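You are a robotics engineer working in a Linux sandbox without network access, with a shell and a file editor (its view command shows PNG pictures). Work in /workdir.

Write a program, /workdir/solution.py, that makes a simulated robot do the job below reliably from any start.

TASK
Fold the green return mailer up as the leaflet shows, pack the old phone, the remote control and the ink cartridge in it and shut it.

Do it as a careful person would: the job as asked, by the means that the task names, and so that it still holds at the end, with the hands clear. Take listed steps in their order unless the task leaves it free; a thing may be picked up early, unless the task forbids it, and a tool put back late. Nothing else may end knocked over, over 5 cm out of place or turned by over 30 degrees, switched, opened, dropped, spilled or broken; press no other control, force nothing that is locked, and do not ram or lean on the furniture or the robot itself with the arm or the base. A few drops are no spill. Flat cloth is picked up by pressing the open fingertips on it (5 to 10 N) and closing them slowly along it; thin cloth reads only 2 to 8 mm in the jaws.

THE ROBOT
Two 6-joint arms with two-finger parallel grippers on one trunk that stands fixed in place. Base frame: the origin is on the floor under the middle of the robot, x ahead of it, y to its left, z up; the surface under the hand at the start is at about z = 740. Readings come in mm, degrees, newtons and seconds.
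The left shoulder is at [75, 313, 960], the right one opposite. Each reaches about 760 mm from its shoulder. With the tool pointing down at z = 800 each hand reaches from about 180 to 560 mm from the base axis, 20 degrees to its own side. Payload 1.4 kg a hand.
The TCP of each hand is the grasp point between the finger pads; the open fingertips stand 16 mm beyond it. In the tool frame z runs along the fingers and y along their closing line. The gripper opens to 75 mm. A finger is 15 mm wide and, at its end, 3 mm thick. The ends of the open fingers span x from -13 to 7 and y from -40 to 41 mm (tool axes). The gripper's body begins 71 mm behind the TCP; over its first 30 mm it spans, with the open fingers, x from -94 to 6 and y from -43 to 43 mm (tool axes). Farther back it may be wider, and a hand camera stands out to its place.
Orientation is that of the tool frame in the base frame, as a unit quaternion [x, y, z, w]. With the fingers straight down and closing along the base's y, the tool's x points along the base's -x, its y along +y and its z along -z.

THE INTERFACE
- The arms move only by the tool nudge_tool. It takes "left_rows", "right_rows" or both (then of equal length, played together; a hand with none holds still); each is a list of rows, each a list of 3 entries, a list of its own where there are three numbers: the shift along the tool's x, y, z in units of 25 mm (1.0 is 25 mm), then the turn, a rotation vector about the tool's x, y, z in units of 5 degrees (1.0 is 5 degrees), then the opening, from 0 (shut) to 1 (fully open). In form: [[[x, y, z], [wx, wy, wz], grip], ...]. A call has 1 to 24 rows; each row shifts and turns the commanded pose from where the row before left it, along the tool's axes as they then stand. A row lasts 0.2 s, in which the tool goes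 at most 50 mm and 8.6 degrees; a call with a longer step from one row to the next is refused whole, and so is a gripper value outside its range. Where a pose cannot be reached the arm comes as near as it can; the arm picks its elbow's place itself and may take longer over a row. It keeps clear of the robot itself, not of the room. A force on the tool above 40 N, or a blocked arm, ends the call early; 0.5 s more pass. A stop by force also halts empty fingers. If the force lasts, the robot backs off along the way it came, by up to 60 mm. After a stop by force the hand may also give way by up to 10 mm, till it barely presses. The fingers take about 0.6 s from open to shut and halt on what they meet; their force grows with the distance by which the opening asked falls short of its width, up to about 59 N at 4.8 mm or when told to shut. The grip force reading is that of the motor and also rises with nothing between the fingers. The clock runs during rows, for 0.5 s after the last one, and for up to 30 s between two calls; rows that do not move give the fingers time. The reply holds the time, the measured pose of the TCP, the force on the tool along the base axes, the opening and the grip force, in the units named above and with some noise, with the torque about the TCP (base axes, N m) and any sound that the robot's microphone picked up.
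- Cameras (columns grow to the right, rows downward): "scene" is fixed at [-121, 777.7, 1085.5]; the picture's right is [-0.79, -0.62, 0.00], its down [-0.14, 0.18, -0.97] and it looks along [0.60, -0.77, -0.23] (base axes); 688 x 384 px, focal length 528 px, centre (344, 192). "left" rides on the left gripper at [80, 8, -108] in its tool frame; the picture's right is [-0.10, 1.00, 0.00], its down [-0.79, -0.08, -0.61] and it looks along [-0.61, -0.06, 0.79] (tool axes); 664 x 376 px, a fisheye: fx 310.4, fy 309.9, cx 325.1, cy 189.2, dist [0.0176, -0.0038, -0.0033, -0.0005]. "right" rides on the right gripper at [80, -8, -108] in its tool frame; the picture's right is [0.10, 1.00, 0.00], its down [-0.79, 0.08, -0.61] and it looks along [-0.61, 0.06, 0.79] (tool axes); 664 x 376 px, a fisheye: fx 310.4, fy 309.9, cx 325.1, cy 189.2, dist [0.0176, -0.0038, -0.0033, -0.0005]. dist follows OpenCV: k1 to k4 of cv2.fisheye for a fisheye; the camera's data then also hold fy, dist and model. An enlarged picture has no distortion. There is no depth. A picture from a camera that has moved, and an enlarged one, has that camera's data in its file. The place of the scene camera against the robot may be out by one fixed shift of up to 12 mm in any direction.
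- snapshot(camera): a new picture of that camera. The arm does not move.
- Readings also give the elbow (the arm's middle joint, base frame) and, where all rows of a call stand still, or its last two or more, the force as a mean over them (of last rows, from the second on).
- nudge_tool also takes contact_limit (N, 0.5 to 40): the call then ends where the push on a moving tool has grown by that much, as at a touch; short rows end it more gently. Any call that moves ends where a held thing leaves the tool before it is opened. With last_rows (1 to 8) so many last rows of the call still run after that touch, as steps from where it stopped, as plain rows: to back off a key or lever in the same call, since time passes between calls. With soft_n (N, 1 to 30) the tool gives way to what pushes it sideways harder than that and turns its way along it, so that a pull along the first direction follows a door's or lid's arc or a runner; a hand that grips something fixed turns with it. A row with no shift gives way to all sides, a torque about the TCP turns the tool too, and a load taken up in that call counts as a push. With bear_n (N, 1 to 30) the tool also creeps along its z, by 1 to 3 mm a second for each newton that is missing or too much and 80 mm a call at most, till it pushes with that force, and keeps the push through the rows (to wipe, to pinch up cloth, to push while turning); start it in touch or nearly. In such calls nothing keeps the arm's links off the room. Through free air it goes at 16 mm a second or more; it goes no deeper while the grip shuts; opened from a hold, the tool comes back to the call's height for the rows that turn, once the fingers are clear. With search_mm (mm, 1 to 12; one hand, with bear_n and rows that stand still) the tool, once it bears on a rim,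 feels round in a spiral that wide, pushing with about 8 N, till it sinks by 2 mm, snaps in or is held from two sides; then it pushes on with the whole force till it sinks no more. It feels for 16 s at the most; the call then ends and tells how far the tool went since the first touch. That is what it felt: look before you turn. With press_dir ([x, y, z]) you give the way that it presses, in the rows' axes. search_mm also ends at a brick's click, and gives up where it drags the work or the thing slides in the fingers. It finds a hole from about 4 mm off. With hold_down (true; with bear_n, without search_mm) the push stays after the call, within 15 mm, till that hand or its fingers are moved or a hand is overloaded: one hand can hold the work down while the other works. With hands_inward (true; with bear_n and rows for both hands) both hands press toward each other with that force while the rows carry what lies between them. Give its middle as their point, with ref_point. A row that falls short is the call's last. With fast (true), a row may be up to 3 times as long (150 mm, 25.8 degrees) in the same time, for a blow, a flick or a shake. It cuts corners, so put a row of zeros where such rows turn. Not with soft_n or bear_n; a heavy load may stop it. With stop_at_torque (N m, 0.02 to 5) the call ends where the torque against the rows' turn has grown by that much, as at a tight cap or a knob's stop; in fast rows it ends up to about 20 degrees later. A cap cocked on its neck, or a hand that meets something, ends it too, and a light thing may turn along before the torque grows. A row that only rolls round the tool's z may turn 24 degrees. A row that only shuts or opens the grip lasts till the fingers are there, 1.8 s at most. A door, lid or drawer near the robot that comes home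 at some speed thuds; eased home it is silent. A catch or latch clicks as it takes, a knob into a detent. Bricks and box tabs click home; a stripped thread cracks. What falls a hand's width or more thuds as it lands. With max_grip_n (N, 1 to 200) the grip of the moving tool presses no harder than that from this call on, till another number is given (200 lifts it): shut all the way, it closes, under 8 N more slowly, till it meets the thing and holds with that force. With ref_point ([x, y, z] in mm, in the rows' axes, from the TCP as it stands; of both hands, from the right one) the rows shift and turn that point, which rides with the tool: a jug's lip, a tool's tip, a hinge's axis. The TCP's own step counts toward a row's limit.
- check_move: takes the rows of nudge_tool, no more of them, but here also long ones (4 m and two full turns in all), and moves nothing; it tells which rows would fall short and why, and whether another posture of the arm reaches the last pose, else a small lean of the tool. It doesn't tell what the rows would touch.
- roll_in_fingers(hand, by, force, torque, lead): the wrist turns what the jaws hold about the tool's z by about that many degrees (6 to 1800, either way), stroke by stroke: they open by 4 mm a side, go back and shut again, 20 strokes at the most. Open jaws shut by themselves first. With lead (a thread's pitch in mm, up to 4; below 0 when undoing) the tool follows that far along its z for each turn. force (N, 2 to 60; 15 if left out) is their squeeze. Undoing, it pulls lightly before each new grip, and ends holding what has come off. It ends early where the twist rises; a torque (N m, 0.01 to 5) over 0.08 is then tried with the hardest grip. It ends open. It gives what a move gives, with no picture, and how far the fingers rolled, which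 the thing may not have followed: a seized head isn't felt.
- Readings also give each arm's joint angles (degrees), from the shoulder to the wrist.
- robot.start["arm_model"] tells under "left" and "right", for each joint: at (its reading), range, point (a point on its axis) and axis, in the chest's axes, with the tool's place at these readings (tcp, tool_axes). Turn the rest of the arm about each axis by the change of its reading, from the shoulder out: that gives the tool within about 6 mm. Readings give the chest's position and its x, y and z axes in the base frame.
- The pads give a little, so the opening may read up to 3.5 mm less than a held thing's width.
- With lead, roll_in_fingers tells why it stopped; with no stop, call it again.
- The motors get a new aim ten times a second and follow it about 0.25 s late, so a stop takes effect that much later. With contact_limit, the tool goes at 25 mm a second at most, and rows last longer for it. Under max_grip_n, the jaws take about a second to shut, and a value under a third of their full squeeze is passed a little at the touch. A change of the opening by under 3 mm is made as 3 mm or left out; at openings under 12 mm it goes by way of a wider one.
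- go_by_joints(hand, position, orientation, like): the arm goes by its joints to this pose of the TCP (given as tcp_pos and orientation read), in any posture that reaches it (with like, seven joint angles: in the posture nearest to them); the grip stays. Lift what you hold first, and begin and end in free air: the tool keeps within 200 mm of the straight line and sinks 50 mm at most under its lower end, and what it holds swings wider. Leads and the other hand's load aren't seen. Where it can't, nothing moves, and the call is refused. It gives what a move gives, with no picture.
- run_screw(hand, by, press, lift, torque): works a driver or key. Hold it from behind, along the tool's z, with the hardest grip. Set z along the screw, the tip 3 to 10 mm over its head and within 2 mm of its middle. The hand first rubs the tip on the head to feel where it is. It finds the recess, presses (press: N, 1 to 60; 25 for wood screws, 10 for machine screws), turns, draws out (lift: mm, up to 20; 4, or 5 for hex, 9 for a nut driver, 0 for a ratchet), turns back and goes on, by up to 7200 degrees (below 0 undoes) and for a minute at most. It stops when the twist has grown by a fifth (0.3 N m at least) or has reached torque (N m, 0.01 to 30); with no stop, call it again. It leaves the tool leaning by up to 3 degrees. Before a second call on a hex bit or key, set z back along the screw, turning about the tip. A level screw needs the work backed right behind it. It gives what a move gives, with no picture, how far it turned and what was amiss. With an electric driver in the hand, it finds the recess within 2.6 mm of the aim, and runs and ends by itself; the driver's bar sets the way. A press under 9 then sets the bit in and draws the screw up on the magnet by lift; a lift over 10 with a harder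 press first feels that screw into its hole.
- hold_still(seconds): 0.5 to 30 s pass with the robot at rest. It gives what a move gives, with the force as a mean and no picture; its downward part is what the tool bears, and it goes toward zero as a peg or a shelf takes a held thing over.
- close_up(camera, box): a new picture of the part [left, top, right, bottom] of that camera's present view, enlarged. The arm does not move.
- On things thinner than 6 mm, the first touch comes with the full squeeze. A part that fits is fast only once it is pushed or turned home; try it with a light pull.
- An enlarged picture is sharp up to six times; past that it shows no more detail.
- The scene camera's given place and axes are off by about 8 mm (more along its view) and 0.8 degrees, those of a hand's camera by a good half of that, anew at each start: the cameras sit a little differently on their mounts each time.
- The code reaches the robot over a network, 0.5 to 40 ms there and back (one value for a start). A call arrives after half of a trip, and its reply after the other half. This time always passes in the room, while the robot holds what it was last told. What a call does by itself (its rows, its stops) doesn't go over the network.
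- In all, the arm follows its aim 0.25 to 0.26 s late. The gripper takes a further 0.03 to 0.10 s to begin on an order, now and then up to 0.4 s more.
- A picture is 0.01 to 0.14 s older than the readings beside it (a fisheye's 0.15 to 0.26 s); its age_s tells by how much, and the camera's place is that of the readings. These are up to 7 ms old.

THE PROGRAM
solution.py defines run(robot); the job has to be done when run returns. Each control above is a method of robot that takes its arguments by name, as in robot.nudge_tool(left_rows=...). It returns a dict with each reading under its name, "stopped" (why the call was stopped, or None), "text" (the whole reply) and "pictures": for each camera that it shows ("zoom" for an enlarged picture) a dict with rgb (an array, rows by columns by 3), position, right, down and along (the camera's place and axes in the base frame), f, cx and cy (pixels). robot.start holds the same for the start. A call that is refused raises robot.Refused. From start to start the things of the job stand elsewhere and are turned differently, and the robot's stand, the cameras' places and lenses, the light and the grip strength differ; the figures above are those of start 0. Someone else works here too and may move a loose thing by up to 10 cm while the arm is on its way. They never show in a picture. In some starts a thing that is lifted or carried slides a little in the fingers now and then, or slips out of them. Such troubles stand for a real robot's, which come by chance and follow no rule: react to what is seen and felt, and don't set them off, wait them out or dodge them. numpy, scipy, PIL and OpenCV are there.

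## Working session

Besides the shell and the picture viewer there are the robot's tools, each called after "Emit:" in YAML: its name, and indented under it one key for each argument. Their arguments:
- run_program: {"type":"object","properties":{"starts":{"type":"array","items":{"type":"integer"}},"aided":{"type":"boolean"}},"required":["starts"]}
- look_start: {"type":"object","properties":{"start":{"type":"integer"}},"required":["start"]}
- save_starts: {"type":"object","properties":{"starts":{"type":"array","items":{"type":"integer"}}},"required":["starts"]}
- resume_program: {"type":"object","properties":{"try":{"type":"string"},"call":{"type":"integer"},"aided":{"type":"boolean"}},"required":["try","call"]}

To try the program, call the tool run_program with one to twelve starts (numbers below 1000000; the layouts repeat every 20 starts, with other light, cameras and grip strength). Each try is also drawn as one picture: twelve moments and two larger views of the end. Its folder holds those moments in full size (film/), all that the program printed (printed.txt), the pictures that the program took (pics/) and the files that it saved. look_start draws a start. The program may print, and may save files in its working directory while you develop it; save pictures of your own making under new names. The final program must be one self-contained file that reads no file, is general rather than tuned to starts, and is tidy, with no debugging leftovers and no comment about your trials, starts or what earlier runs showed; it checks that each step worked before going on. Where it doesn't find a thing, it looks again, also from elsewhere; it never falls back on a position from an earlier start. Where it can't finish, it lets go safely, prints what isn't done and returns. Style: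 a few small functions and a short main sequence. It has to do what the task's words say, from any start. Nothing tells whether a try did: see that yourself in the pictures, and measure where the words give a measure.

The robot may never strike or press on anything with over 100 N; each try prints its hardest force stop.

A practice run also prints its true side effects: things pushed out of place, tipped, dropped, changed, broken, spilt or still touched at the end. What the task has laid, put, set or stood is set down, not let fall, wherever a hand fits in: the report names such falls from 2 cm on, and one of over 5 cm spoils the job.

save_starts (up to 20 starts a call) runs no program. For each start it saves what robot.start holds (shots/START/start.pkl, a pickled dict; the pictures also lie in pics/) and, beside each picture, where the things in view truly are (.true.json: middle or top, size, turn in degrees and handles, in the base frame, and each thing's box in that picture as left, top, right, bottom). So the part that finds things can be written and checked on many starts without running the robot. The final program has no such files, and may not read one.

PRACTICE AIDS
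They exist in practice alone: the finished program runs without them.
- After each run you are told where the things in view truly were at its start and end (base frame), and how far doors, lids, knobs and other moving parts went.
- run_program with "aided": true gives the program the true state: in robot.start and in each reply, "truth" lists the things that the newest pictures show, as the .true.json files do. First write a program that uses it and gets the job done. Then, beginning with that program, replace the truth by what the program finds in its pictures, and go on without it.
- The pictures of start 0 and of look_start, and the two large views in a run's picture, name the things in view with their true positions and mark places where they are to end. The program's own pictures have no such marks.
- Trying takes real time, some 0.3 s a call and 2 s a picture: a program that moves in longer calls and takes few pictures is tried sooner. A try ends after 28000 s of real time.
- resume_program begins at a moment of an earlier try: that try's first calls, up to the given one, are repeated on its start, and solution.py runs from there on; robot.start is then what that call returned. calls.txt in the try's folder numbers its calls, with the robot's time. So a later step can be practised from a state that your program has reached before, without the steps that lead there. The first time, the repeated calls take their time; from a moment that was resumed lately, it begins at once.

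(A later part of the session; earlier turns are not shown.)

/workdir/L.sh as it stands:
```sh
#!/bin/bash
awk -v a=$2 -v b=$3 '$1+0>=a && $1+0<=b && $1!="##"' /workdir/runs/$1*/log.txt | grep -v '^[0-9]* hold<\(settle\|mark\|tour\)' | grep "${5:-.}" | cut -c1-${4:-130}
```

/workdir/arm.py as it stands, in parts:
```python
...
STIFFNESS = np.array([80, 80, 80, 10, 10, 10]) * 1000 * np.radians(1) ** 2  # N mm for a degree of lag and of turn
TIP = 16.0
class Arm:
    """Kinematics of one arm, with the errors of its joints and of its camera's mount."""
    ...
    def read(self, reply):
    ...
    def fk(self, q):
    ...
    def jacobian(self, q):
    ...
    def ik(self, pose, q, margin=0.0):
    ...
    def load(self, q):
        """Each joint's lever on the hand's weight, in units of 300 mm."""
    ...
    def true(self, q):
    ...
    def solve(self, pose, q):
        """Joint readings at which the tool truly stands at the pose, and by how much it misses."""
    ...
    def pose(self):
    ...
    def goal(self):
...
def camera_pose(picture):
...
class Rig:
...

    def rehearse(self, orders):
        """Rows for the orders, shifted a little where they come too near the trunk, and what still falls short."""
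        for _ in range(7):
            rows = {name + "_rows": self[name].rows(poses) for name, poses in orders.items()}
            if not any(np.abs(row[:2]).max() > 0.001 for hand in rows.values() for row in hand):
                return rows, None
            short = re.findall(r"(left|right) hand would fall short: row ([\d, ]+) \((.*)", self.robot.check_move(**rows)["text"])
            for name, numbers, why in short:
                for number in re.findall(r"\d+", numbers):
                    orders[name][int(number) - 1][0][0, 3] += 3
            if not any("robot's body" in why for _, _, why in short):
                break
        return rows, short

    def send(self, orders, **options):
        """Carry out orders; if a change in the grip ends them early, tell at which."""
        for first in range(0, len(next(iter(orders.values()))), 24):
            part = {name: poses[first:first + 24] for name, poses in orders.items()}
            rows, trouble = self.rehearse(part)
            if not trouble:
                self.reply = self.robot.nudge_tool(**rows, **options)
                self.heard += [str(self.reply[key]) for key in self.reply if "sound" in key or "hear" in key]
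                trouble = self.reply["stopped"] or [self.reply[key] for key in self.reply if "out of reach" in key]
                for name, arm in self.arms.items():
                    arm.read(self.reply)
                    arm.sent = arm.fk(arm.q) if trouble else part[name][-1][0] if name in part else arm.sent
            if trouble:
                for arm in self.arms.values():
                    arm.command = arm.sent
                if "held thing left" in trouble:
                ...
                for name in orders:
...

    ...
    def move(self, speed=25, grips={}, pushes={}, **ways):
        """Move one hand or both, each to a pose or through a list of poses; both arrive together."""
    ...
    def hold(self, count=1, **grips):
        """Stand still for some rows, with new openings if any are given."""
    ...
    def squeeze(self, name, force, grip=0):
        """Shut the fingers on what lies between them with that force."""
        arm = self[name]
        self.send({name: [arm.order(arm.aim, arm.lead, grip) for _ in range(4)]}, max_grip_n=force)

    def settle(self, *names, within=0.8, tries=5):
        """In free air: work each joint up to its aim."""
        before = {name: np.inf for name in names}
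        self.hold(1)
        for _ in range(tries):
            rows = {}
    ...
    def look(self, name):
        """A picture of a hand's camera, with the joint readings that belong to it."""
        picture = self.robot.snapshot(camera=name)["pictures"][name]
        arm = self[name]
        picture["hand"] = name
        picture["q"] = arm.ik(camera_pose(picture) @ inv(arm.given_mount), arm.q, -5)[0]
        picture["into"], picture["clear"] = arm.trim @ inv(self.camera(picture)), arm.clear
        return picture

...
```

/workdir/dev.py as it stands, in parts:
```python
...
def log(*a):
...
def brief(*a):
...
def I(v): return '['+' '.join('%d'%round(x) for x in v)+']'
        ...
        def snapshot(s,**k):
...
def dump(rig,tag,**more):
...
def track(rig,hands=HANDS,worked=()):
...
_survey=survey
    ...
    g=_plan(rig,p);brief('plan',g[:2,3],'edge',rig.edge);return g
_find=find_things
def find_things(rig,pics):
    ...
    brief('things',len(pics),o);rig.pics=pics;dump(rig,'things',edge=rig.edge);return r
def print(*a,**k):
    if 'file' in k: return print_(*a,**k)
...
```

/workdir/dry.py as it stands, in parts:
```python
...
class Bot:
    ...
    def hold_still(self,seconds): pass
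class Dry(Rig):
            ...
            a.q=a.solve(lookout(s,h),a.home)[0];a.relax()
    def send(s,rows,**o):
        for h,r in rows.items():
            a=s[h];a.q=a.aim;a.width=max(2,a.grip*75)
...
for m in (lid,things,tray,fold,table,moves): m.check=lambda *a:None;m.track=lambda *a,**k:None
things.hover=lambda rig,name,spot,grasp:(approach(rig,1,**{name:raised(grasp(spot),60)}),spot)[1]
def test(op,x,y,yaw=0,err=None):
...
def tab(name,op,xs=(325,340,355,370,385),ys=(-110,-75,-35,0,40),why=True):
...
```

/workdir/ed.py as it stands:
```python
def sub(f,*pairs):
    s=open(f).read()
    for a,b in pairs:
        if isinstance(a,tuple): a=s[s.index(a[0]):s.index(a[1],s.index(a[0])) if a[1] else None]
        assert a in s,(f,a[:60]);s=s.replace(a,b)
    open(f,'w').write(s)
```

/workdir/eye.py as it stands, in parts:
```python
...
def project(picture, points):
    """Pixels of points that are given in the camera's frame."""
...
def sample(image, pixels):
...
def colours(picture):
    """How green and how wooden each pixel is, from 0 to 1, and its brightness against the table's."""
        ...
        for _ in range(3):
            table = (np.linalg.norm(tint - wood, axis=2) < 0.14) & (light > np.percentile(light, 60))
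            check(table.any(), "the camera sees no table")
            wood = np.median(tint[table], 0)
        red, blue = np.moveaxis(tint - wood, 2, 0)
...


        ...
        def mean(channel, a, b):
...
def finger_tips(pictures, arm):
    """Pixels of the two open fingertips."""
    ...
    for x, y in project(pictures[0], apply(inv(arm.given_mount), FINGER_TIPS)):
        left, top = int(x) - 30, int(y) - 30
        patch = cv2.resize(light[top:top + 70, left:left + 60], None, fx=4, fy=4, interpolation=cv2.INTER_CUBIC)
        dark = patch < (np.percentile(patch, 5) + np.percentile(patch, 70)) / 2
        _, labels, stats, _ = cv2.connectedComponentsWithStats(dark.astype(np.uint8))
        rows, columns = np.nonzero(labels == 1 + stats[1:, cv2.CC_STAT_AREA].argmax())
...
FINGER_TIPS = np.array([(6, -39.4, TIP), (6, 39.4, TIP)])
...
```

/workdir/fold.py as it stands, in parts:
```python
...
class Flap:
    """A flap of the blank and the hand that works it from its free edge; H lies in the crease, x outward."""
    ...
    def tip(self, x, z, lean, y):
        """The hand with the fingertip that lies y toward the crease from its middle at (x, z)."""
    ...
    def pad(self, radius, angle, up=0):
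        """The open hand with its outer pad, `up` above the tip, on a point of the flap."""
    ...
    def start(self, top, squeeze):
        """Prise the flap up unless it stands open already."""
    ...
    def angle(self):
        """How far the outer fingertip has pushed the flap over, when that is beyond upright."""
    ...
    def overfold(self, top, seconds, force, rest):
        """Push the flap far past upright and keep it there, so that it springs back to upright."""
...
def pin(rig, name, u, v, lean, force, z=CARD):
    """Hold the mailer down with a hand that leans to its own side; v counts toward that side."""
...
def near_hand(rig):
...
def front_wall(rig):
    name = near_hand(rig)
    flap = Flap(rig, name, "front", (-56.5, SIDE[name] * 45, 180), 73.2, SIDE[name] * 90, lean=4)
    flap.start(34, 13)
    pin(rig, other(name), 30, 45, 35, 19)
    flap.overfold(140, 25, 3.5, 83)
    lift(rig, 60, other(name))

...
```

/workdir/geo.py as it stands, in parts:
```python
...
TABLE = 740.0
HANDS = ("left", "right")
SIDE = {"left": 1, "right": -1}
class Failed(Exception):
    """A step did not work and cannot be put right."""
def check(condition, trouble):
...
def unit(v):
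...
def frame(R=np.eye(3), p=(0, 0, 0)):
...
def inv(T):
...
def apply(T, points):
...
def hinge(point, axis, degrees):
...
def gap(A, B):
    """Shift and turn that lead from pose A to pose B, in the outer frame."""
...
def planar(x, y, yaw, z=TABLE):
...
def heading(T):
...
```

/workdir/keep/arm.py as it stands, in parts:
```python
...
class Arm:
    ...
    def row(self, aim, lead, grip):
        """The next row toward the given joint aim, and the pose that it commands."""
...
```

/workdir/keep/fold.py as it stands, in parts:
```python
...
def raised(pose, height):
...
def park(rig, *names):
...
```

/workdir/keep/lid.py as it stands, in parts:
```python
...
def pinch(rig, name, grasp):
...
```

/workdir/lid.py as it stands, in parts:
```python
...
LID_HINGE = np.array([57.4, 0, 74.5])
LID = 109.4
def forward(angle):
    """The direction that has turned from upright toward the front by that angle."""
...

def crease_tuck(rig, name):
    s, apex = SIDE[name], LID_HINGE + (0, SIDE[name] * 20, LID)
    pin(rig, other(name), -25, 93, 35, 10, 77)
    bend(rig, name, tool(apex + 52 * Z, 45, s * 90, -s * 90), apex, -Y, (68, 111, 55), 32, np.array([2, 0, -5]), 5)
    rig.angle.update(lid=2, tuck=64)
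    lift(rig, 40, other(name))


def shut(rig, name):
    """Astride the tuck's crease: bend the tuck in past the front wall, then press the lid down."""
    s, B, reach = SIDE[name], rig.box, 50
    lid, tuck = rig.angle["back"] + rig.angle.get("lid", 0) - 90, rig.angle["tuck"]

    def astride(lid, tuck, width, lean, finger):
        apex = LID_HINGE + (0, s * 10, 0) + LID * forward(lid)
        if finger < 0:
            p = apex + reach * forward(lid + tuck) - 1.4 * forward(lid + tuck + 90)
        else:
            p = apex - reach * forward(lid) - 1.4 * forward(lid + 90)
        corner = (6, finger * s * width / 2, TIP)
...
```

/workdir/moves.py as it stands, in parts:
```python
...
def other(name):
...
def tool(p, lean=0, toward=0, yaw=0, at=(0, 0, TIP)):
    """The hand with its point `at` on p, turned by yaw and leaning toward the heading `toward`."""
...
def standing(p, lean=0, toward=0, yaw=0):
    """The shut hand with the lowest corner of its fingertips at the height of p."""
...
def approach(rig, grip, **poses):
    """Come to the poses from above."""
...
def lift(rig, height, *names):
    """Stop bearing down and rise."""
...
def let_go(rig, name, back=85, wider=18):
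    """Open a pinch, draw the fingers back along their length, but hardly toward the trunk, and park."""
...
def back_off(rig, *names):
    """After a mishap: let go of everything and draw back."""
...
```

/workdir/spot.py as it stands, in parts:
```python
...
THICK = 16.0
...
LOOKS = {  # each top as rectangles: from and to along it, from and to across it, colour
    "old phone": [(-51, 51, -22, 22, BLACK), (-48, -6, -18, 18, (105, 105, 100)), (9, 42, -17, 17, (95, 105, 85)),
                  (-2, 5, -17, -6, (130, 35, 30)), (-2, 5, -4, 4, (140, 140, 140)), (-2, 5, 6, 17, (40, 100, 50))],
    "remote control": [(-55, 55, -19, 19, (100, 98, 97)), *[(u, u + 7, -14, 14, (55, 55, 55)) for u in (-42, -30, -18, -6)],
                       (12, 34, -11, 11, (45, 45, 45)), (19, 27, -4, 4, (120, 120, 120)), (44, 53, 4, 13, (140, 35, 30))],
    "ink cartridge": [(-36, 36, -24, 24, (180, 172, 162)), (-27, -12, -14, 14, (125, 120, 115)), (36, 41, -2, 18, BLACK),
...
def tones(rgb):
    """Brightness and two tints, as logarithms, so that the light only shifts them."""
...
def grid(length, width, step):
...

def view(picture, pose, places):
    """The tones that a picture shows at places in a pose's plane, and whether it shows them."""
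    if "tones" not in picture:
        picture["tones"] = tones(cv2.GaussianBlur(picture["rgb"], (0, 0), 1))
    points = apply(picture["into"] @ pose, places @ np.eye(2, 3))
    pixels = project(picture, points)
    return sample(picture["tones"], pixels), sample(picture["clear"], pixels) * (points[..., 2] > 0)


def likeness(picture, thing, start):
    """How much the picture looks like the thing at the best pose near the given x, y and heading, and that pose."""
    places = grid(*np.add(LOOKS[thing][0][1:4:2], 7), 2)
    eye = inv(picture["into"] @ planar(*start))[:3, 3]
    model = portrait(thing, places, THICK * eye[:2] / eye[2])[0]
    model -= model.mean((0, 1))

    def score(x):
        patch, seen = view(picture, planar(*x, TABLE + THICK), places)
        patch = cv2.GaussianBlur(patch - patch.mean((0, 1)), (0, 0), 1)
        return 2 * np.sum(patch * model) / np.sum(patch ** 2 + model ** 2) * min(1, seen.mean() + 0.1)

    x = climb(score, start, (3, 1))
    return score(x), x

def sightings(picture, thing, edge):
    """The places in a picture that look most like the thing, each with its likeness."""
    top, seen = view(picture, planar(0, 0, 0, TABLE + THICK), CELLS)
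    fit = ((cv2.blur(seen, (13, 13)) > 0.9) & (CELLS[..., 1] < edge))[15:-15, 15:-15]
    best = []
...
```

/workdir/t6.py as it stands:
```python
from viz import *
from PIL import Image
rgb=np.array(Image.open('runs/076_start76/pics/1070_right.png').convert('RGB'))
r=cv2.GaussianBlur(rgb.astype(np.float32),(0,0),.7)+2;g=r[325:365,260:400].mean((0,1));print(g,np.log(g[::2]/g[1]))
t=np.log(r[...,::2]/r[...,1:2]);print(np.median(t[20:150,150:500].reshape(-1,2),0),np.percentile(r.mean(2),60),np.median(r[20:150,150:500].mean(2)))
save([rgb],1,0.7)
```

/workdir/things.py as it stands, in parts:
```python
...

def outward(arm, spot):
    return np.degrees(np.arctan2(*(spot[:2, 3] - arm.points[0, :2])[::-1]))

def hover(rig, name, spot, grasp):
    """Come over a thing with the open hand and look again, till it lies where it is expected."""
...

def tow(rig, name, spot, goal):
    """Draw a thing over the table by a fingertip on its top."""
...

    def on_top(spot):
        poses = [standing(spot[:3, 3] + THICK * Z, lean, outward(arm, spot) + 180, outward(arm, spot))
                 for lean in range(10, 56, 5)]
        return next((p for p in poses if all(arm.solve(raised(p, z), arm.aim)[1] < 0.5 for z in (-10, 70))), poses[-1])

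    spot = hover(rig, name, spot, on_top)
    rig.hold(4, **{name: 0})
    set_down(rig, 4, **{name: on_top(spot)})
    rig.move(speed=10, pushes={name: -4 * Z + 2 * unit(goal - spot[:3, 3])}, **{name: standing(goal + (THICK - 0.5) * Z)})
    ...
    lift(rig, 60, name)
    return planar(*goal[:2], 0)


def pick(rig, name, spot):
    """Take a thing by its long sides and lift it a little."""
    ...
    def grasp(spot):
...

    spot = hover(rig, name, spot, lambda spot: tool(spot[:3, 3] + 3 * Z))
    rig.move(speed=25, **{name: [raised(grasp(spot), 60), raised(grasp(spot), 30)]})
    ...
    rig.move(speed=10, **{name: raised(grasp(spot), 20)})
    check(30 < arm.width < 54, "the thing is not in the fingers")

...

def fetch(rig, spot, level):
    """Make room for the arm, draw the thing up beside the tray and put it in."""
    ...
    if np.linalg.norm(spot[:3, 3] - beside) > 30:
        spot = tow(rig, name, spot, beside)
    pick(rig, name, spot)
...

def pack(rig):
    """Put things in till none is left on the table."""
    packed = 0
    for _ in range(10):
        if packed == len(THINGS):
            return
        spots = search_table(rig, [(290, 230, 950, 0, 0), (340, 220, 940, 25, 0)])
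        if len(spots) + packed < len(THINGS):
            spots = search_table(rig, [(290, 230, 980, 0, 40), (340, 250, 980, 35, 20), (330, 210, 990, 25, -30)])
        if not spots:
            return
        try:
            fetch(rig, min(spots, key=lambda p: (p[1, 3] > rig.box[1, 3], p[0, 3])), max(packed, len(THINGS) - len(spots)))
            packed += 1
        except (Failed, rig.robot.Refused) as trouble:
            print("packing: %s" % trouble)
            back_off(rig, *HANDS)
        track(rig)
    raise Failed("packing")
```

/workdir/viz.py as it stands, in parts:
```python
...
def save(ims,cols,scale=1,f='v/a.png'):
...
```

View /workdir/v/a.png

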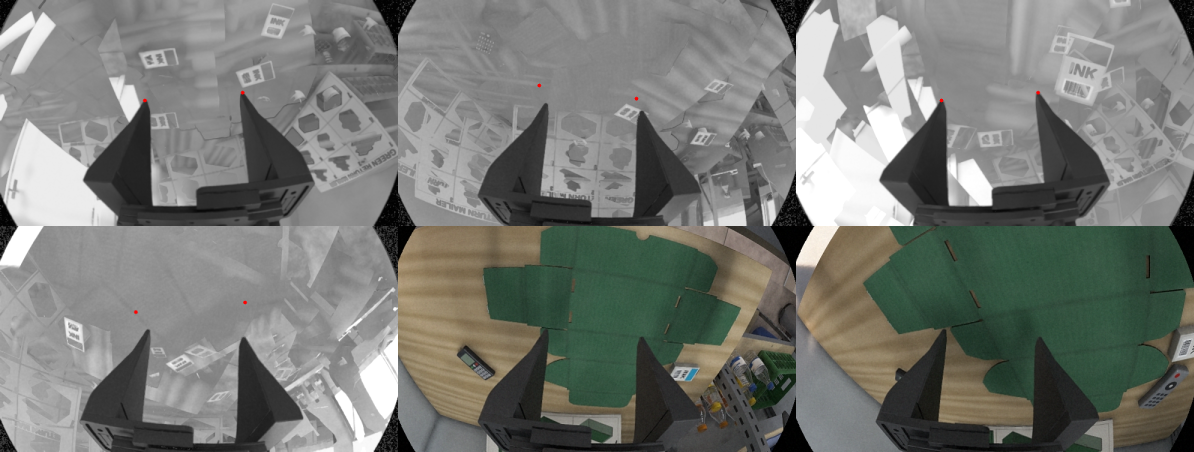

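```bash
cd /workdir && f=$(ls runs/076_start76/pics/10[5-7]?_right.png | head -1); echo $f; sed -i "s#runs/076_start76/pics/1070_right.png#$f#" t6.py; python t6.py; cat v/t4a.txt
```

```text
ls: cannot access 'runs/076_start76/pics/10[5-7]?_right.png': No such file or directory
Traceback (most recent call last):
  File "/workdir/t6.py", line 3, in <module>
    rgb=np.array(Image.open('').convert('RGB'))
                 ~~~~~~~~~~^^^^
FileNotFoundError: [Errno 2] No such file or directory: ''
```

```bash
cd /workdir && ls runs/076_start76/pics | grep png | sort -n | awk -F_ '$1>1020 && $1<1125' | tr '\n' ' '; awk '$1>1025 && $1<1085' runs/076_start76/calls.txt | grep -n snap | tr '\n' ' '; head -c 600 runs/076_start76/pics/980_right.json
```

```text
1068_left.png 1080_left.png 1081_right.png 1086_left.png 1087_right.png 1091_left.png 1092_right.png 1098_left.png 1099_right.png 1103_right.png 5:1030 940.7 s snapshot 6:1031 940.7 s snapshot 10:1035 942.8 s snapshot 11:1036 942.8 s snapshot 17:1042 948.0 s snapshot 18:1043 948.0 s snapshot 22:1047 955.1 s snapshot 45:1070 979.4 s snapshot 56:1081 987.3 s snapshot 57:1082 987.4 s snapshot {"position": [306.1, -438.7, 1047.5], "right": [-0.9973, 0.0727, 0.0143], "down": [0.052, 0.5492, 0.8341], "along": [0.0528, 0.8325, -0.5515], "f": 310.4, "cx": 325.1, "cy": 189.2, "fy": 309.9, "dist": [0.0176, -0.0038, -0.0033, -0.0005], "model": "fisheye", "age_s": 0.206}
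```

```bash
cd /workdir && cat > t6.py <<'E'
from viz import *
from PIL import Image
ims=[]
for f in ('1068_left','1103_right'):
    rgb=np.array(Image.open('runs/076_start76/pics/%s.png'%f).convert('RGB'));ims.append(rgb)
    r=cv2.GaussianBlur(rgb.astype(np.float32),(0,0),.7)+2;g=r[325:365,260:400].mean((0,1));print(g,np.log(g[::2]/g[1]))
    t=np.log(r[...,::2]/r[...,1:2]);print(np.median(t[20:150,150:500].reshape(-1,2),0),np.percentile(r.mean(2),60),np.median(r[20:150,150:500].mean(2)))
    try: colours(dict(rgb=rgb))
    except Failed as e: print(e)
save(ims,2,0.6)
E
python t6.py; cat v/t4a.txt
```

```text
[42.971977 43.01521  43.951008] [-0.00100556  0.02152183]
[ 0.10288881 -0.23152778] 109.25037 119.72547
[84.4174  84.68255 81.10635] [-0.00313606 -0.04314825]
[ 0.1123329  -0.23984219] 127.51665 130.40237
```

View /workdir/v/a.png

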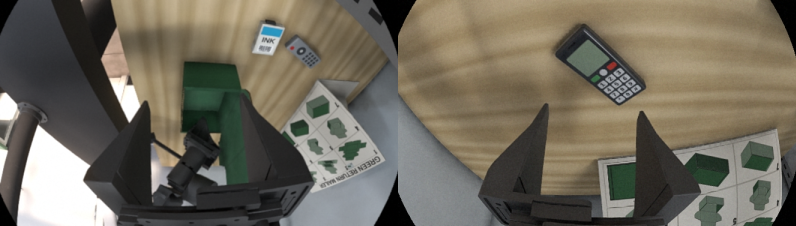

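```bash
cd /workdir && sleep 100; cat v/t4a.txt; python t5.py | sed 's/np.float32//g; s/np.float64//g'; cat b.sh f.sh
```

```text
#!/bin/bash
cd /workdir && python3 build.py geo.py arm.py eye.py card.py moves.py table.py fold.py tray.py things.py lid.py dev.py exp.py && python3 -c "import ast;ast.parse(open('solution.py').read())"
#!/bin/bash
cd /workdir && python3 build.py geo.py arm.py eye.py card.py moves.py table.py fold.py tray.py things.py lid.py job.py && python3 -c "import ast;ast.parse(open('solution.py').read())"Traceback (most recent call last):
  File "/workdir/t5.py", line 14, in <module>
    print(k,len(tp),np.percentile(tp,[0,5,10,25,50,75,100]).round(2),'err',np.mean(err,0).round(1),np.std(err,0).round(1))
                    ~~~~~~~~~~~~~^^^^^^^^^^^^^^^^^^^^^^^^^^
    return _quantile_unchecked(
        a, q, axis, out, overwrite_input, method, keepdims, weights)
    return _ureduce(a,
                    func=_quantile_ureduce_func,
    ...<5 lines>...
                    overwrite_input=overwrite_input,
                    method=method)
    r = func(a, **kwargs)
    result = _quantile(arr,
                       quantiles=q,
    ...<2 lines>...
                       out=out,
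                       weights=wgt)
    slices_having_nans = np.isnan(arr[-1, ...])
                                  ~~~^^^^^^^^^
IndexError: index -1 is out of bounds for axis 0 with size 0
```

```bash
cd /workdir && cp things.py things_old.py && cp lid.py lid_old.py && python - <<'E'
from ed import sub
sub('lid.py',
(('def crease_tuck(rig, name):','\n\ndef shut'),'''def crease_tuck(rig, name):
    """Pinch the tuck flap and turn it forward with the wrist, while the lid is bent back to add to the angle."""
    s, now = SIDE[name], (rig.angle.get("lid", 0), rig.angle.get("tuck", 0))

    def at(lid, tuck):
        apex = LID_HINGE + s * 20 * Y + LID * forward(lid)
        return rig.box @ hinge(apex, -Y, lid + tuck) @ tool(apex + 52 * Z, 45, s * 90, -s * 90)

    pin(rig, other(name), -25, 93, 35, 12, 77)
    pinch(rig, name, at(*now), 0.7)
    rig[name].pusher = apply(inv(at(0, 0)) @ rig.box, LID_HINGE + s * 20 * Y + LID * Z)
    rig.move(speed=10, pushes={name: rig.box[:3, :3] @ (1.5, 0, -5)}, **{name: [at(*a) for a in np.linspace(now, (-32, 114), 14)]})
    check(rig[name].width > 1.2, "the tuck flap slipped away")
    rig.robot.hold_still(seconds=12)
    rig.move(speed=12, pushes={name: 0 * Z}, **{name: [at(*a) for a in np.linspace((-32, 114), (8, 62), 8)]})
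    rig.angle.update(lid=0, tuck=64)
    let_go(rig, name, 55)
    lift(rig, 40, other(name))
'''))
sub('eye.py',
('''            table = (np.linalg.norm(tint - wood, axis=2) < 0.14) & (light > np.percentile(light, 60))
            check(table.any(), "the camera sees no table")
''','''            table = np.linalg.norm(tint - wood, axis=2) < 0.14
            check(table.any(), "the camera sees no table")
            table &= light >= min(np.percentile(light, 60), np.percentile(light[table], 70))
'''),
('''        left, top = int(x) - 30, int(y) - 30
        patch = cv2.resize(light[top:top + 70, left:left + 60], None, fx=4, fy=4, interpolation=cv2.INTER_CUBIC)
        dark = patch < (np.percentile(patch, 5) + np.percentile(patch, 70)) / 2
''','''        left, top = int(x) - 45, int(y) - 45
        patch = cv2.resize(light[top:top + 115, left:left + 90], None, fx=4, fy=4, interpolation=cv2.INTER_CUBIC)
        dark = patch < (np.percentile(patch, 2) + np.percentile(patch, 60)) / 2
'''))
sub('arm.py',
('''        picture = self.robot.snapshot(camera=name)["pictures"][name]
        arm = self[name]
        picture["hand"] = name
        picture["q"] = arm.ik(camera_pose(picture) @ inv(arm.given_mount), arm.q, -5)[0]
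''','''        arm = self[name]
        for _ in range(4):
            picture = self.robot.snapshot(camera=name)["pictures"][name]
            picture["hand"], picture["q"] = name, arm.ik(camera_pose(picture) @ inv(arm.given_mount), arm.q, -5)[0]
            if np.abs(gap(arm.pose, arm.true(picture["q"]))).max() < 0.5:
                break
            self.hold(2)
'''),
('"""A picture of a hand\'s camera, with','"""A picture of a hand\'s camera at rest, with'))
E
cat > t6.py <<'E'
from viz import *
import eye
for f in sorted(glob.glob('runs/07[456]*/d*_survey.pkl')):
  d=pickle.load(open(f,'rb'));o=''
  for h in HANDS:
    P=[p for p in d['pics'] if p['hand']==h];a=Arm.__new__(Arm);a.__dict__.update(d['arms'][h])
    t=finger_tips(P,a);o+=' %s %s'%((t-project(P[0],apply(inv(a.mount),FINGER_TIPS))).round(1).ravel(),(t-project(P[0],apply(inv(a.given_mount),FINGER_TIPS))).round().ravel())
  print(f[9:20],o)
E
python t6.py; cat v/t4a.txt
```

```text
start51/d01  [-0.2  0.2  0.2  0.1] [12. -5. 15. -5.] [-0.1  0.1  0.1 -0. ] [-1.  8. -5.  7.]
start51/d05  [-0.3  0.2  0.4  0. ] [12. -5. 14. -4.] [-0.   0.2  0.2 -0.1] [-1.  8. -5.  7.]
start52/d01  [-0.   0.1  0.1 -0. ] [-2.  3. -9.  3.] [-0.3 -0.1  0.3  0.2] [  2. -14.  12. -12.]
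start52/d04  [-0.6 -0.1  0.4  0. ] [-3.  2. -9.  4.] [-0.7 -0.2  0.5  0. ] [  2. -14.  12. -12.]
start53/d01  [-0.2  0.4  0.3 -0.2] [-9. -6. -6. -7.] [-0.4 -0.2  0.3  0.1] [10. -2. 11. -1.]
start53/d03  [-0.3  0.1  0.3 -0.2] [-9. -6. -6. -7.] [-0.9 -0.3  0.6  0.3] [10. -2. 11. -1.]
start56/d01  [-0.1  0.5  0.2 -0. ] [-5.  2. -8.  2.] [-0.3  0.   0.3  0.1] [-4. -4. -7. -6.]
start56/d04  [-0.4  0.   0.3  0.1] [-5.  2. -8.  2.] [-0.7  0.2  0.6  0.8] [-4. -4. -7. -6.]
start42/d01  [-0.3  0.3  0.2 -0.1] [-8.  4.  4.  2.] [-0.2 -0.1  0.2  0.1] [-1.  6. -1.  6.]
start42/d04  [-0.2  0.1  0.1  0.3] [-7.  4.  3.  2.] [-0.2 -0.   0.3  0.2] [-1.  6. -1.  6.]
start47/d01  [-0.1  0.1  0.2 -0.1] [-5. 10. -2. 10.] [-0.3 -0.1  0.1  0. ] [ -3.  -6. -13.  -7.]
start47/d03  [-0.5  0.3  0.5  0.1] [-6. 10. -2. 10.] [-0.8  0.2  0.4  0.1] [ -3.  -5. -13.  -7.]
start59/d01  [-0.2  0.2  0.1 -0.1] [-3.  3. -3.  2.] [-0.2 -0.2  0.4  0.1] [ 3. -5.  1. -5.]
start59/d04  [-0.2  0.2  0.2 -0.2] [-3.  4. -3.  3.] [ 0.   0.1  0.4 -0.1] [ 3. -5.  1. -5.]
start64/d01  [-0.3  0.3  0.2  0.2] [ 3. -1. -3. -2.] [-0.2 -0.   0.3 -0. ] [ 7. -2. 10. -1.]
start64/d04  [-0.4  0.   0.5  0.1] [ 3. -1. -3. -1.] [-0.4 -0.1  0.6  0.2] [ 7. -2.  9. -1.]
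start72/d01  [0.  0.1 0.1 0.2] [-7. -5.  2. -6.] [-0.3 -0.2  0.4  0.1] [ 3. -2.  6. -1.]
start72/d04  [-0.3 -0.   0.4  0.1] [-7. -6.  2. -6.] [-0.4  0.   0.7  0.1] [ 4. -2.  6. -0.]
start76/d01  [-0.1  0.1  0.2 -0.1] [-0.  7. -4.  8.] [ 9.8 28.2  8.8 20.2] [ 1. 27. -4. 25.]
start76/d04  [-0.4  0.1 -0.   0.4] [ 0.  7. -4.  9.] [-4.3  3.3 -2.5  3.2] [ 1. 27. -4. 26.]
```

```bash
cd /workdir && cat > t6.py <<'E'
from viz import *
from fold import *
import os
class R: pass
for run in sorted(glob.glob('runs/07[56]*')):
  f=sorted(glob.glob(run+'/d*_survey.pkl'))[-1];d=pickle.load(open(f,'rb'));o=''
  rig=type('R',(dict,),{})();rig.box=d['box']
  for h,s in SIDE.items():
    a=Arm.__new__(Arm);a.__dict__.update(d['arms'][h]);rig[h]=a
    for v in (45,0):
      fl=Flap(rig,h,'front',(-56.5,s*v,180),73.2,s*90,lean=4);q,m=a.solve(fl.tip(4.2,2.3,2.8,37.5),a.q)
      T,J=a.jacobian(q);eff=np.r_[-15*Z,np.radians(np.cross(T[:3,:3]@(TIP*Z),-15*Z))]@J
      tips=lambda T:apply(T,[(6,41,16),(6,-41,16)])[:,0].min()
      o+=' %s%d: %.0f %.0f m%.0f'%(h[0],v,tips(T),tips(a.fk(q+eff/STIFFNESS)),m)
  sh=[l.split()[2] for l in open(run+'/log.txt') if ' shy ' in l and float(l.split()[0])<230]
  print(run[5:],d['box'][:2,3].round(),o,sh[:7])
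E
python t6.py; cat v/t4a.txt
```

```text
075_start51 [346.   2.]  l45: 205 192 m0 l0: 205 192 m0 r45: 203 191 m0 r0: 204 191 m0 []
075_start52 [332. -16.]  l45: 190 176 m0 l0: 190 176 m0 r45: 194 183 m0 r0: 195 183 m0 ['3.0', '3.0', '6.0', '3.0']
075_start53 [346.  -6.]  l45: 204 192 m0 l0: 206 195 m0 r45: 203 192 m0 r0: 202 191 m0 []
075_start56 [339. -66.]  l45: 189 174 m0 l0: 188 173 m0 r45: 205 194 m0 r0: 207 195 m0 []
076_start42 [345. -29.]  l45: 212 195 m0 l0: 211 195 m0 r45: 203 190 m0 r0: 204 191 m0 []
076_start47 [339.   4.]  l45: 193 180 m0 l0: 192 179 m0 r45: 197 188 m0 r0: 198 189 m0 ['6.0', '3.0', '6.0', '6.0', '3.0', '3.0', '3.0']
076_start59 [344.   3.]  l45: 207 190 m0 l0: 206 189 m0 r45: 210 198 m0 r0: 212 199 m0 ['3.0']
076_start64 [342. -54.]  l45: 195 184 m0 l0: 196 186 m0 r45: 200 188 m0 r0: 200 187 m0 ['3.0']
076_start72 [326. -46.]  l45: 183 169 m0 l0: 182 169 m0 r45: 188 178 m0 r0: 189 178 m0 ['6.0', '3.0', '6.0', '3.0', '3.0', '3.0', '9.0']
076_start76 [339. -66.]  l45: 189 174 m0 l0: 188 173 m0 r45: 206 195 m0 r0: 208 196 m0 []
```

```bash
cd /workdir && ./L.sh 076_start59 135 152 150 | head -14; ./L.sh 076_start72 150 200 150 | head -40; cat v/t4a.txt
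```

```text
139 mark<survey L[-28 246 219] o[0 -1 0] w75.0 R[-23 -250 219] o[-1 0 0] w74.9 
141 approach<prise L[-106 47 68] o[-7 8 -3] w75.0 
143 prise<start L[-103 44 8] o[-5 5 1] w75.0 
144 settle<prise L[-102 42 7] o[-4 3 0] w75.0 R[-23 -250 219] o[-1 0 0] w74.9 
145 settle<prise L[-100 43 5] o[-1 4 -2] w75.0 
146 settle<prise L[-99 40 6] o[-1 1 -1] w75.0 
147 settle<prise L[-97 38 7] o[1 -1 0] w75.0 
148 settle<prise L[-97 37 8] o[1 -2 1] w75.0 
150 settle<prise L[-100 42 6] o[-2 3 -1] w75.0 
151 prise<start L[-101 43 3] o[-2 4 3] w75.0 
151 shy 3.0
152 prise<start L[-102 43 2] o[0 0 0] w74.9 
150 settle<prise R[-97 -41 5] o[1 -2 -2] w75.0 
150 shy 3.0
151 settle<prise R[-97 -40 5] o[1 -1 -2] w75.0 
152 settle<prise R[-97 -40 5] o[1 -1 -2] w75.0 
153 settle<prise R[-97 -40 5] o[1 -1 -2] w75.0 
154 prise<start R[-95 -41 2] o[3 -2 2] w74.6 
156 prise<start R[-95 -41 2] o[3 -1 1] w74.5 f[-6 -1 24] 
156 squeeze<prise R[-94 -40 3] o[0 0 0] w70.8 
157 let_go<back_off L[-6 247 221] o[-1 0 1] w75.0 R[-94 -40 4] o[-1 0 1] w63.1 box=[327 -48 742 0 0]
158 let_go<back_off L[-6 247 221] o[-1 0 1] w75.0 R[-95 -40 3] o[-1 0 1] w75.0 
160 let_go<back_off R[-93 -35 71] o[2 4 -2] w75.0 
161 park<let_go R[-89 -31 133] o[5 8 -1] w75.0 
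163 park<let_go R[-5 -254 216] o[2 -3 -4] w75.0 
165 mark<track L[-9 246 221] o[-1 0 1] w75.0 R[-12 -252 216] o[-2 -1 -4] w75.0 
167 approach<prise R[-102 -44 71] o[-3 -4 0] w75.0 
167 shy 3.0
169 prise<start R[-99 -42 7] o[-1 -3 0] w75.0 
169 settle<prise L[-9 246 221] o[-1 0 1] w75.0 R[-98 -39 6] o[0 0 -1] w75.0 
171 settle<prise R[-98 -41 6] o[1 -2 -1] w75.0 
172 settle<prise R[-98 -39 7] o[0 0 0] w75.0 
172 shy 3.0
173 prise<start R[-97 -38 3] o[1 0 2] w74.9 
173 shy 9.0
174 prise<start R[-97 -38 2] o[1 1 2] w74.8 f[-6 -2 22] 
174 shy 6.0
176 squeeze<prise R[-96 -38 2] o[0 0 0] w68.2 
176 let_go<back_off L[-9 246 221] o[-1 0 1] w75.0 R[-96 -38 2] o[0 0 0] w68.2 
178 let_go<back_off L[-9 246 221] o[-1 0 1] w75.0 R[-98 -39 2] o[-2 0 0] w74.6 
179 let_go<back_off R[-100 -40 46] o[-1 -2 -26] w75.0 
180 park<let_go R[-94 -36 108] o[4 2 -26] w75.0 
182 park<let_go R[-5 -260 184] o[5 -10 -36] w75.0 
184 mark<track L[-9 243 221] o[-1 0 1] w75.0 R[-15 -253 214] o[-1 0 -6] w75.0 
186 approach<prise R[-104 -47 69] o[-5 -8 -2] w75.0 
186 shy 3.0
188 prise<start R[-100 -42 6] o[-1 -3 -1] w75.0 
189 settle<prise L[-9 243 221] o[-1 0 1] w75.0 R[-99 -41 5] o[-1 -1 -2] w75.0 
190 settle<prise R[-98 -41 5] o[0 -2 -2] w75.0 
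191 settle<prise R[-98 -39 6] o[0 0 -1] w75.0 
192 prise<start R[-97 -37 3] o[1 2 3] w74.9 
192 shy 6.0
369 324.01679730415344
```

```bash
cd /workdir && python t5.py | sed 's/np.float32//g; s/np.float64//g'
```

```text
phon 13 [0.   0.5  0.83 0.86 0.89 0.91 0.91] err [2.4 0.5 0.2] [2.  3.1 0.6]
  miss [('075_start51/d18', 5, 0, 465)]
  fp [(0.52), (0.52), (0.52), (0.56), (0.56), (0.56), (0.57), (0.58), (0.58), (0.58), (0.59), (0.59)] [((0.58), [792.0, -122.0, 309.0], '076_start42/d32', 4), ((0.59), [778.0, -130.0, 305.0], '076_start72/d28', 4), ((0.59), [801.0, -135.0, 304.0], '076_start42/d27', 4)]
cont 23 [0.56 0.59 0.68 0.75 0.77 0.82 0.88] err [3.1 0.9 0.9] [3.  3.6 4.2]
  miss [('075_start51/d18', 4, (0.56), 370), ('076_start59/d21', 0, (0.67), 194), ('076_start64/d29', 0, (0.58), 180)]
  fp [(0.45), (0.45), (0.46), (0.46), (0.47), (0.47), (0.49), (0.49), (0.51), (0.59), (0.59), (0.59)] [((0.59), [596.0, -463.0, 34.0], '076_start42/d27', 3), ((0.59), [596.0, -462.0, 33.0], '076_start42/d32', 3), ((0.59), [596.0, -462.0, 34.0], '076_start42/d22', 3)]
cart 23 [0.   0.74 0.86 0.91 0.92 0.93 0.95] err [ 2.2 -0.3  1.1] [2.4 4.  5. ]
  miss [('076_start59/d26', 0, 0, 174)]
  fp [(0.44), (0.44), (0.44), (0.44), (0.44), (0.44), (0.46), (0.47), (0.48), (0.49), (0.5), (0.5)] [((0.49), [406.0, 334.0, 184.0], '075_start53/d34', 1), ((0.5), [400.0, 333.0, 184.0], '075_start51/d18', 1), ((0.5), [400.0, 336.0, 185.0], '075_start51/d30', 1)]
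```

```bash
cd /workdir && cat > t7.py <<'E'
from spot import *
import pickle,glob
R=sum((pickle.load(open(f,'rb')) for f in glob.glob('v/R?.pkl')),[])
ims=[];M=np.linalg.inv(np.float32([[0.33, 1, 0], [0.33, -1, -1.5], [0.33, 0, 1.5]]));L=[]
for r in R:
    t=r['t'];good=[(s,x) for s,x in r['S'] if np.hypot(*(x[:2]-t[:2]))<25 and abs((x[2]-t[2]+180)%360-180)<25]
    if r['k']=='cont' and good and r['seen']>.9 and t[3]<749: L.append((*max(good,key=lambda g:g[0]),r))
for s,x,r in sorted(L,key=lambda l:l[0])[:7]:
    p=pickle.load(open(r['f'],'rb'))['pics'][r['n']];print(round(float(s),2),int(r['dist']),end=' | ')
    ims.append((np.exp(view(p,planar(*x,756),grid(70,40,1))[0]@M)-6).clip(0,255).astype(np.uint8))
from viz import save
save([cv2.resize(i,None,fx=1.5,fy=1.5) for i in ims],7)
E
python t7.py
```

```text
0.56 370 | 0.58 180 | 0.67 194 | 0.72 375 | 0.75 460 | 0.75 460 | 0.76 460 | 
```

View /workdir/v/a.png

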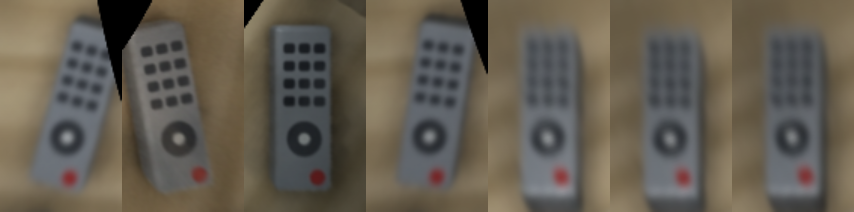

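```bash
cd /workdir && python - <<'E'
from ed import sub
sub('spot.py',
(('def view(picture','\n\ndef likeness'),'''def view(picture, pose, places):
    """The tones that a picture shows at places in a pose's plane, less their mean, and whether it shows them."""
    if "tones" not in picture:
        picture["tones"] = tones(cv2.GaussianBlur(picture["rgb"], (0, 0), 1))
    points = apply(picture["into"] @ pose, places @ np.eye(2, 3))
    pixels = project(picture, points)
    seen = sample(picture["clear"], pixels) * (points[..., 2] > 0)
    return centred(sample(picture["tones"], pixels), seen), seen


def centred(patch, seen):
    return (patch - np.float32(np.tensordot(seen, patch, 2) / (seen.sum() + 1))) * seen[..., None]
'''),
(('    model -= model.mean','\n    x = climb'),'''
    def score(x):
        patch, seen = view(picture, planar(*x, TABLE + THICK), places)
        a, b = cv2.GaussianBlur(patch, (0, 0), 1), centred(model, seen)
        return 2 * np.sum(a * b) / (np.sum(a * a + b * b) + 1) * min(1, seen.mean() + 0.2)
'''),
('(cv2.blur(seen, (13, 13)) > 0.9)','(cv2.blur(seen, (11, 11)) > 0.85)'))
open('spot.py','a').write('''

def find(rig, pictures, thing, near=None):
    """The pose of a thing if the pictures show it; a pose where it is expected is tried too."""
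    tried = [sighting for picture in pictures for sighting in sightings(picture, thing, rig.edge)]
    if near is not None:
        tried.append(likeness(pictures[0], thing, (*near[:2, 3], heading(near))))
    score, x = max(tried, key=lambda sighting: sighting[0])
    return planar(*x) if score > 0.67 else None
''')
sub('arm.py',
(('    def rehearse','\n    def send'),'''    def rehearse(self, orders):
        """Shift orders that come too near the trunk away from it, and tell what still falls short."""
        if not any(np.abs(row[:2]).max() > 0.001 for name in orders for row in self[name].rows(orders[name])):
            return None
        for _ in range(9):
            rows = {name + "_rows": self[name].rows([(frame(p=-4 * X) @ pose, grip) for pose, grip in orders[name]])
                    for name in orders}
            short = re.findall(r"(left|right) hand would fall short: row ([\\d, ]+) \\((.*)", self.robot.check_move(**rows)["text"])
            if not any("robot's body" in why for _, _, why in short):
                break
            for name, numbers, why in short:
                for number in re.findall(r"\\d+", numbers):
                    orders[name][int(number) - 1][0][0, 3] += 3
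        return short
'''),
('rows, trouble = self.rehearse(part)','trouble = self.rehearse(part)'),
('nudge_tool(**rows, **options)','nudge_tool(**{name + "_rows": self[name].rows(part[name]) for name in part}, **options)'))
sub('fold.py',
('''    name = near_hand(rig)
    flap = Flap(rig, name, "front", (-56.5, SIDE[name] * 45, 180), 73.2, SIDE[name] * 90, lean=4)
''','''    """Fold the front wall up with the hand whose readings leave it more room at the trunk."""
    flaps = [Flap(rig, name, "front", (-56.5, s * 45, 180), 73.2, s * 90, lean=4) for name, s in SIDE.items()]
    flap = max(flaps, key=lambda flap: flap.arm.fk(flap.arm.solve(flap.pad(80, 0), flap.arm.aim)[0])[0, 3])
'''),
('''    pin(rig, other(name), 30, 45, 35, 19)
    flap.overfold(140, 25, 3.5, 83)
    lift(rig, 60, other(name))''','''    pin(rig, other(flap.name), 30, 45, 35, 19)
    flap.overfold(140, 25, 3.5, 83)
    lift(rig, 60, other(flap.name))'''))
s=open('things.py').read()
a=s.index('def outward(');body=s[a:]
open('things.py','w').write('''from spot import *
# ------------------------------------------------------------------ packing

SEARCH_VIEWS = [(290, 230, 950, 0, 0), (340, 220, 940, 25, 0), (290, 230, 980, 0, 40), (340, 250, 980, 35, 20),
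                (330, 210, 990, 25, -30), (330, 115, 990, 0, 0)]


def search_table(rig, things):
    """Look from ever more places till the things are found, and give their poses."""
    spots = {}
    for x, v, z, lean, yaw in SEARCH_VIEWS:
        rig.move(speed=40, **{name: tool((x, rig.box[1, 3] + s * v, z), lean, 180, s * yaw) for name, s in SIDE.items()})
        rig.hold(1)
        pictures = [rig.look(name) for name in HANDS]
        for thing in things:
            if thing not in spots and (spot := find(rig, pictures, thing)) is not None:
                spots[thing] = spot
        if len(spots) == len(things):
            break
    park(rig, *HANDS)
    return spots


'''+body)
sub('things.py',
(('def hover(','\n\ndef tow'),'''def hover(rig, name, thing, spot, grasp):
    """Come over a thing with the open hand and look again, till it lies where it is expected."""
    for _ in range(4):
        approach(rig, 1, **{name: frame(p=(-30, 0, 70)) @ grasp(spot)})
        rig.hold(2)
        expected, spot = spot, find(rig, [rig.look(name)], thing, spot)
        check(spot is not None, "the %s is not where it was seen" % thing)
        if np.linalg.norm(gap(expected, spot)[:2]) < 25:
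            return spot
    raise Failed("the %s does not lie still" % thing)
'''),
('def tow(rig, name, spot, goal)','def tow(rig, name, thing, spot, goal)'),
('''    def on_top(spot):
''','''    def easy(pose):
        q, miss = arm.solve(pose, arm.aim)
        return miss < 0.5 and q[2] > 45

    def on_top(spot):
'''),
('all(arm.solve(raised(p, z), arm.aim)[1] < 0.5 for z in (-10, 70))','easy(p) and easy(raised(p, 70))'),
('''    spot = hover(rig, name, spot, on_top)
    rig.hold(4, **{name: 0})
''','''    spot = hover(rig, name, thing, spot, on_top)
    rig.move(speed=10, grips={name: 0}, **{name: raised(on_top(spot), 50)})
'''),
('return planar(*goal[:2], 0)','return planar(*goal[:2], heading(spot))'),
('def pick(rig, name, spot)','def pick(rig, name, thing, spot)'),
('hover(rig, name, spot, lambda','hover(rig, name, thing, spot, lambda'),
('"the thing is not in the fingers"','"the %s is not in the fingers" % thing'),
('def fetch(rig, spot, level)','def fetch(rig, thing, spot, level)'),
('tow(rig, name, spot, beside)','tow(rig, name, thing, spot, beside)'),
('    pick(rig, name, spot)','    pick(rig, name, thing, spot)'))
s=open('things.py').read();s=s[:s.index('def pack(')]+'''def pack(rig):
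    """Put the things in one by one, looking for them anew each time; one that slipped may lie in the tray already."""
    missing = list(LOOKS)
    for _ in range(12):
        spots = search_table(rig, missing)
        for thing in list(spots):
            if np.all(np.abs(apply(inv(rig.box), spots[thing][:3, 3])[:2]) < (75, 100)):
                missing.remove(thing)
                del spots[thing]
        if spots:
            thing = min(spots, key=lambda thing: (spots[thing][1, 3] > rig.box[1, 3], spots[thing][0, 3]))
            try:
                fetch(rig, thing, spots[thing], len(LOOKS) - len(missing))
                missing.remove(thing)
            except (Failed, rig.robot.Refused) as trouble:
                print("packing the %s: %s" % (thing, trouble))
                back_off(rig, *HANDS)
        track(rig)
        if not missing:
            return
    raise Failed("packing the " + " and the ".join(missing))
'''
open('things.py','w').write(s)
sub('dev.py',(('_find=find_things','def print('),'''_find=find;_like=likeness
def likeness(*a):
    r=_like(*a);likeness.all.append(r[0]);return r
def find(rig,pics,thing,near=None):
    likeness.all=[];p=_find(rig,pics,thing,near);T=rig.truth;k=thing.split()[-1][:4];o=''
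    if p is not None and k in T: e=gap(rig.off@planar(*T[k][:2],T[k][3]),p);o='%s e%.0f,%.0f,%.0f'%(I(p[:2,3]),*e[[0,1,5]])
    brief('things',len(pics),k,'%.2f'%max(likeness.all),o)
    if p is None: rig.pics=[{k:v for k,v in p.items() if k!='tones'} for p in pics];dump(rig,'things',edge=rig.edge)
    rig.pics=[];return p
'''))
E
sed -i 's/tray.py things.py/tray.py spot.py things.py/' b.sh f.sh; cat build.py s.sh; sed -i 's/things.hover=lambda rig,name,spot,grasp/things.hover=lambda rig,name,thing,spot,grasp/' dry.py; cat > t1.py <<'E'
from dry import *
def fw(name):
    def op(rig):
        rig.angle={};s=SIDE[name];flap=Flap(rig, name, "front", (-56.5, s * 45, 180), 73.2, s * 90, lean=4)
        flap.start(34, 13);pin(rig, other(name), 30, 45, 35, 19);flap.overfold(140, 25, 3.5, 83)
    return op
for h in HANDS: tab('front '+h,fw(h),xs=(328,340,356),ys=(-90,-60,-30,0,40))
def tk(rig): rig.angle={};crease_tuck(rig,'left')
tab('tuck',tk,xs=(355,366,380,395),ys=(-60,-35,-10))
E
python t1.py
```

```text
import sys,re
out=''
for f in sys.argv[1:]:
    out+=re.sub(r'^from (geo|arm|eye|dev|card|job|things|fold|lid|moves|table|tray) import \*\n','',open(f).read(),flags=re.M).strip('\n')+'\n\n\n'
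open('solution.py','w').write(out.rstrip('\n')+'\n')
#!/bin/bash
# only the troubles of the newest N tries
for d in $(ls -d /workdir/runs/* | tail -${1:-1}); do echo "== $(basename $d)"; grep '^##' $d/log.txt | cut -c4- | python3 -c "
import sys,re
last=''
for l in sys.stdin:
    l=l.rstrip().replace('crease_flaps','cf').replace('a move was cut short: ','')
    m=re.search(r' e(\S+),(\S+),(\S+) q(\S+)',l)
    if m and max(abs(float(m[1])),abs(float(m[2])))<5 and abs(float(m[3]))<2.5 and float(m[4])>=.9 and not last.startswith('SAY'):
        bad=[a for a in re.findall(r'(\w+)=(-?\d+)/(-?\d+)',l) if abs(int(a[1])-int(a[2]))>12]
        if not bad: last=l;t=l.split()[0];continue
    if l.startswith('things') and not last.startswith('SAY'):
        e=re.findall(r'e(-?\d+),(-?\d+),',l)
        if l.startswith('things 1') or all(abs(int(a))<25 and abs(int(b))<25 for a,b in e): last=l;continue
    if l.startswith('!'): continue
    if l.startswith('END'): l=re.sub(r'[\x27:,{}]','',l)
    print(l[:${2:-170}]);last=l
"; done
front left p.. | p.. | p.. | p.. | p..
front right p.. | p.. | p.. | p.. | p..
tuck       .... | .... | ....
```

```bash
cd /workdir && sed -i 's/|tray) import/|tray|spot) import/' build.py && python - <<'E'
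from ed import sub
sub('things.py',
('''        approach(rig, 1, **{name: frame(p=(-30, 0, 70)) @ grasp(spot)})
''','''        pose = grasp(spot)
        approach(rig, 1, **{name: frame(p=30 * unit(pose[:3, 0] * (1, 1, 0)) + 70 * Z) @ pose})
'''),
('''    def on_top(spot):
        poses = [standing(spot[:3, 3] + THICK * Z, lean, outward(arm, spot) + 180, outward(arm, spot))
                 for lean in range(10, 56, 5)]
''','''    def on_top(spot):
        top, out = spot[:3, 3] + THICK * Z, np.degrees(np.arctan2(*(spot[:2, 3] - arm.points[0, :2])[::-1]))
        if top[0] < 330:
            return standing(top, yaw=-SIDE[name] * 80)
        poses = [standing(top, lean, out + 180, out) for lean in range(10, 56, 5)]
'''),
(('def outward(','def hover'),''))
sub('s.sh',(("    if l.startswith('things') and","    if l.startswith('!')"),'''    if l.startswith('things'):
        w=l.split();e=re.findall(r'e(-?\\d+),(-?\\d+),',l)
        if not .6<float(w[3])<.75 and all(abs(int(a))<15 and abs(int(b))<15 for a,b in e): continue
'''))
E
./b.sh && python -c "import solution" && cat > t1.py <<'E'
from dry import *
for p in ((230,250),(260,200),(300,300),(335,256),(430,-414),(586,-452),(653,-357),(720,293),(744,264),(639,39),(659,109),(657,-249),(240,-300)):
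    def op(rig):
        name=HANDS[int(p[1]<rig.box[1,3])];b=np.array([320, rig.box[1, 3] + SIDE[name] * 245, TABLE])
        tow(rig,name,'x',planar(*p,0),b)
    c,r=test(op,365,-40);print(p,c,r.why[:70] if c=='X' else '',end=';')
E
python t1.py
```

```text
(230, 250) . ;(260, 200) . ;(300, 300) . ;(335, 256) . ;(430, -414) . ;(586, -452) . ;(653, -357) . ;(720, 293) . ;(744, 264) . ;(639, 39) . ;(659, 109) . ;(657, -249) . ;(240, -300) . ;
```

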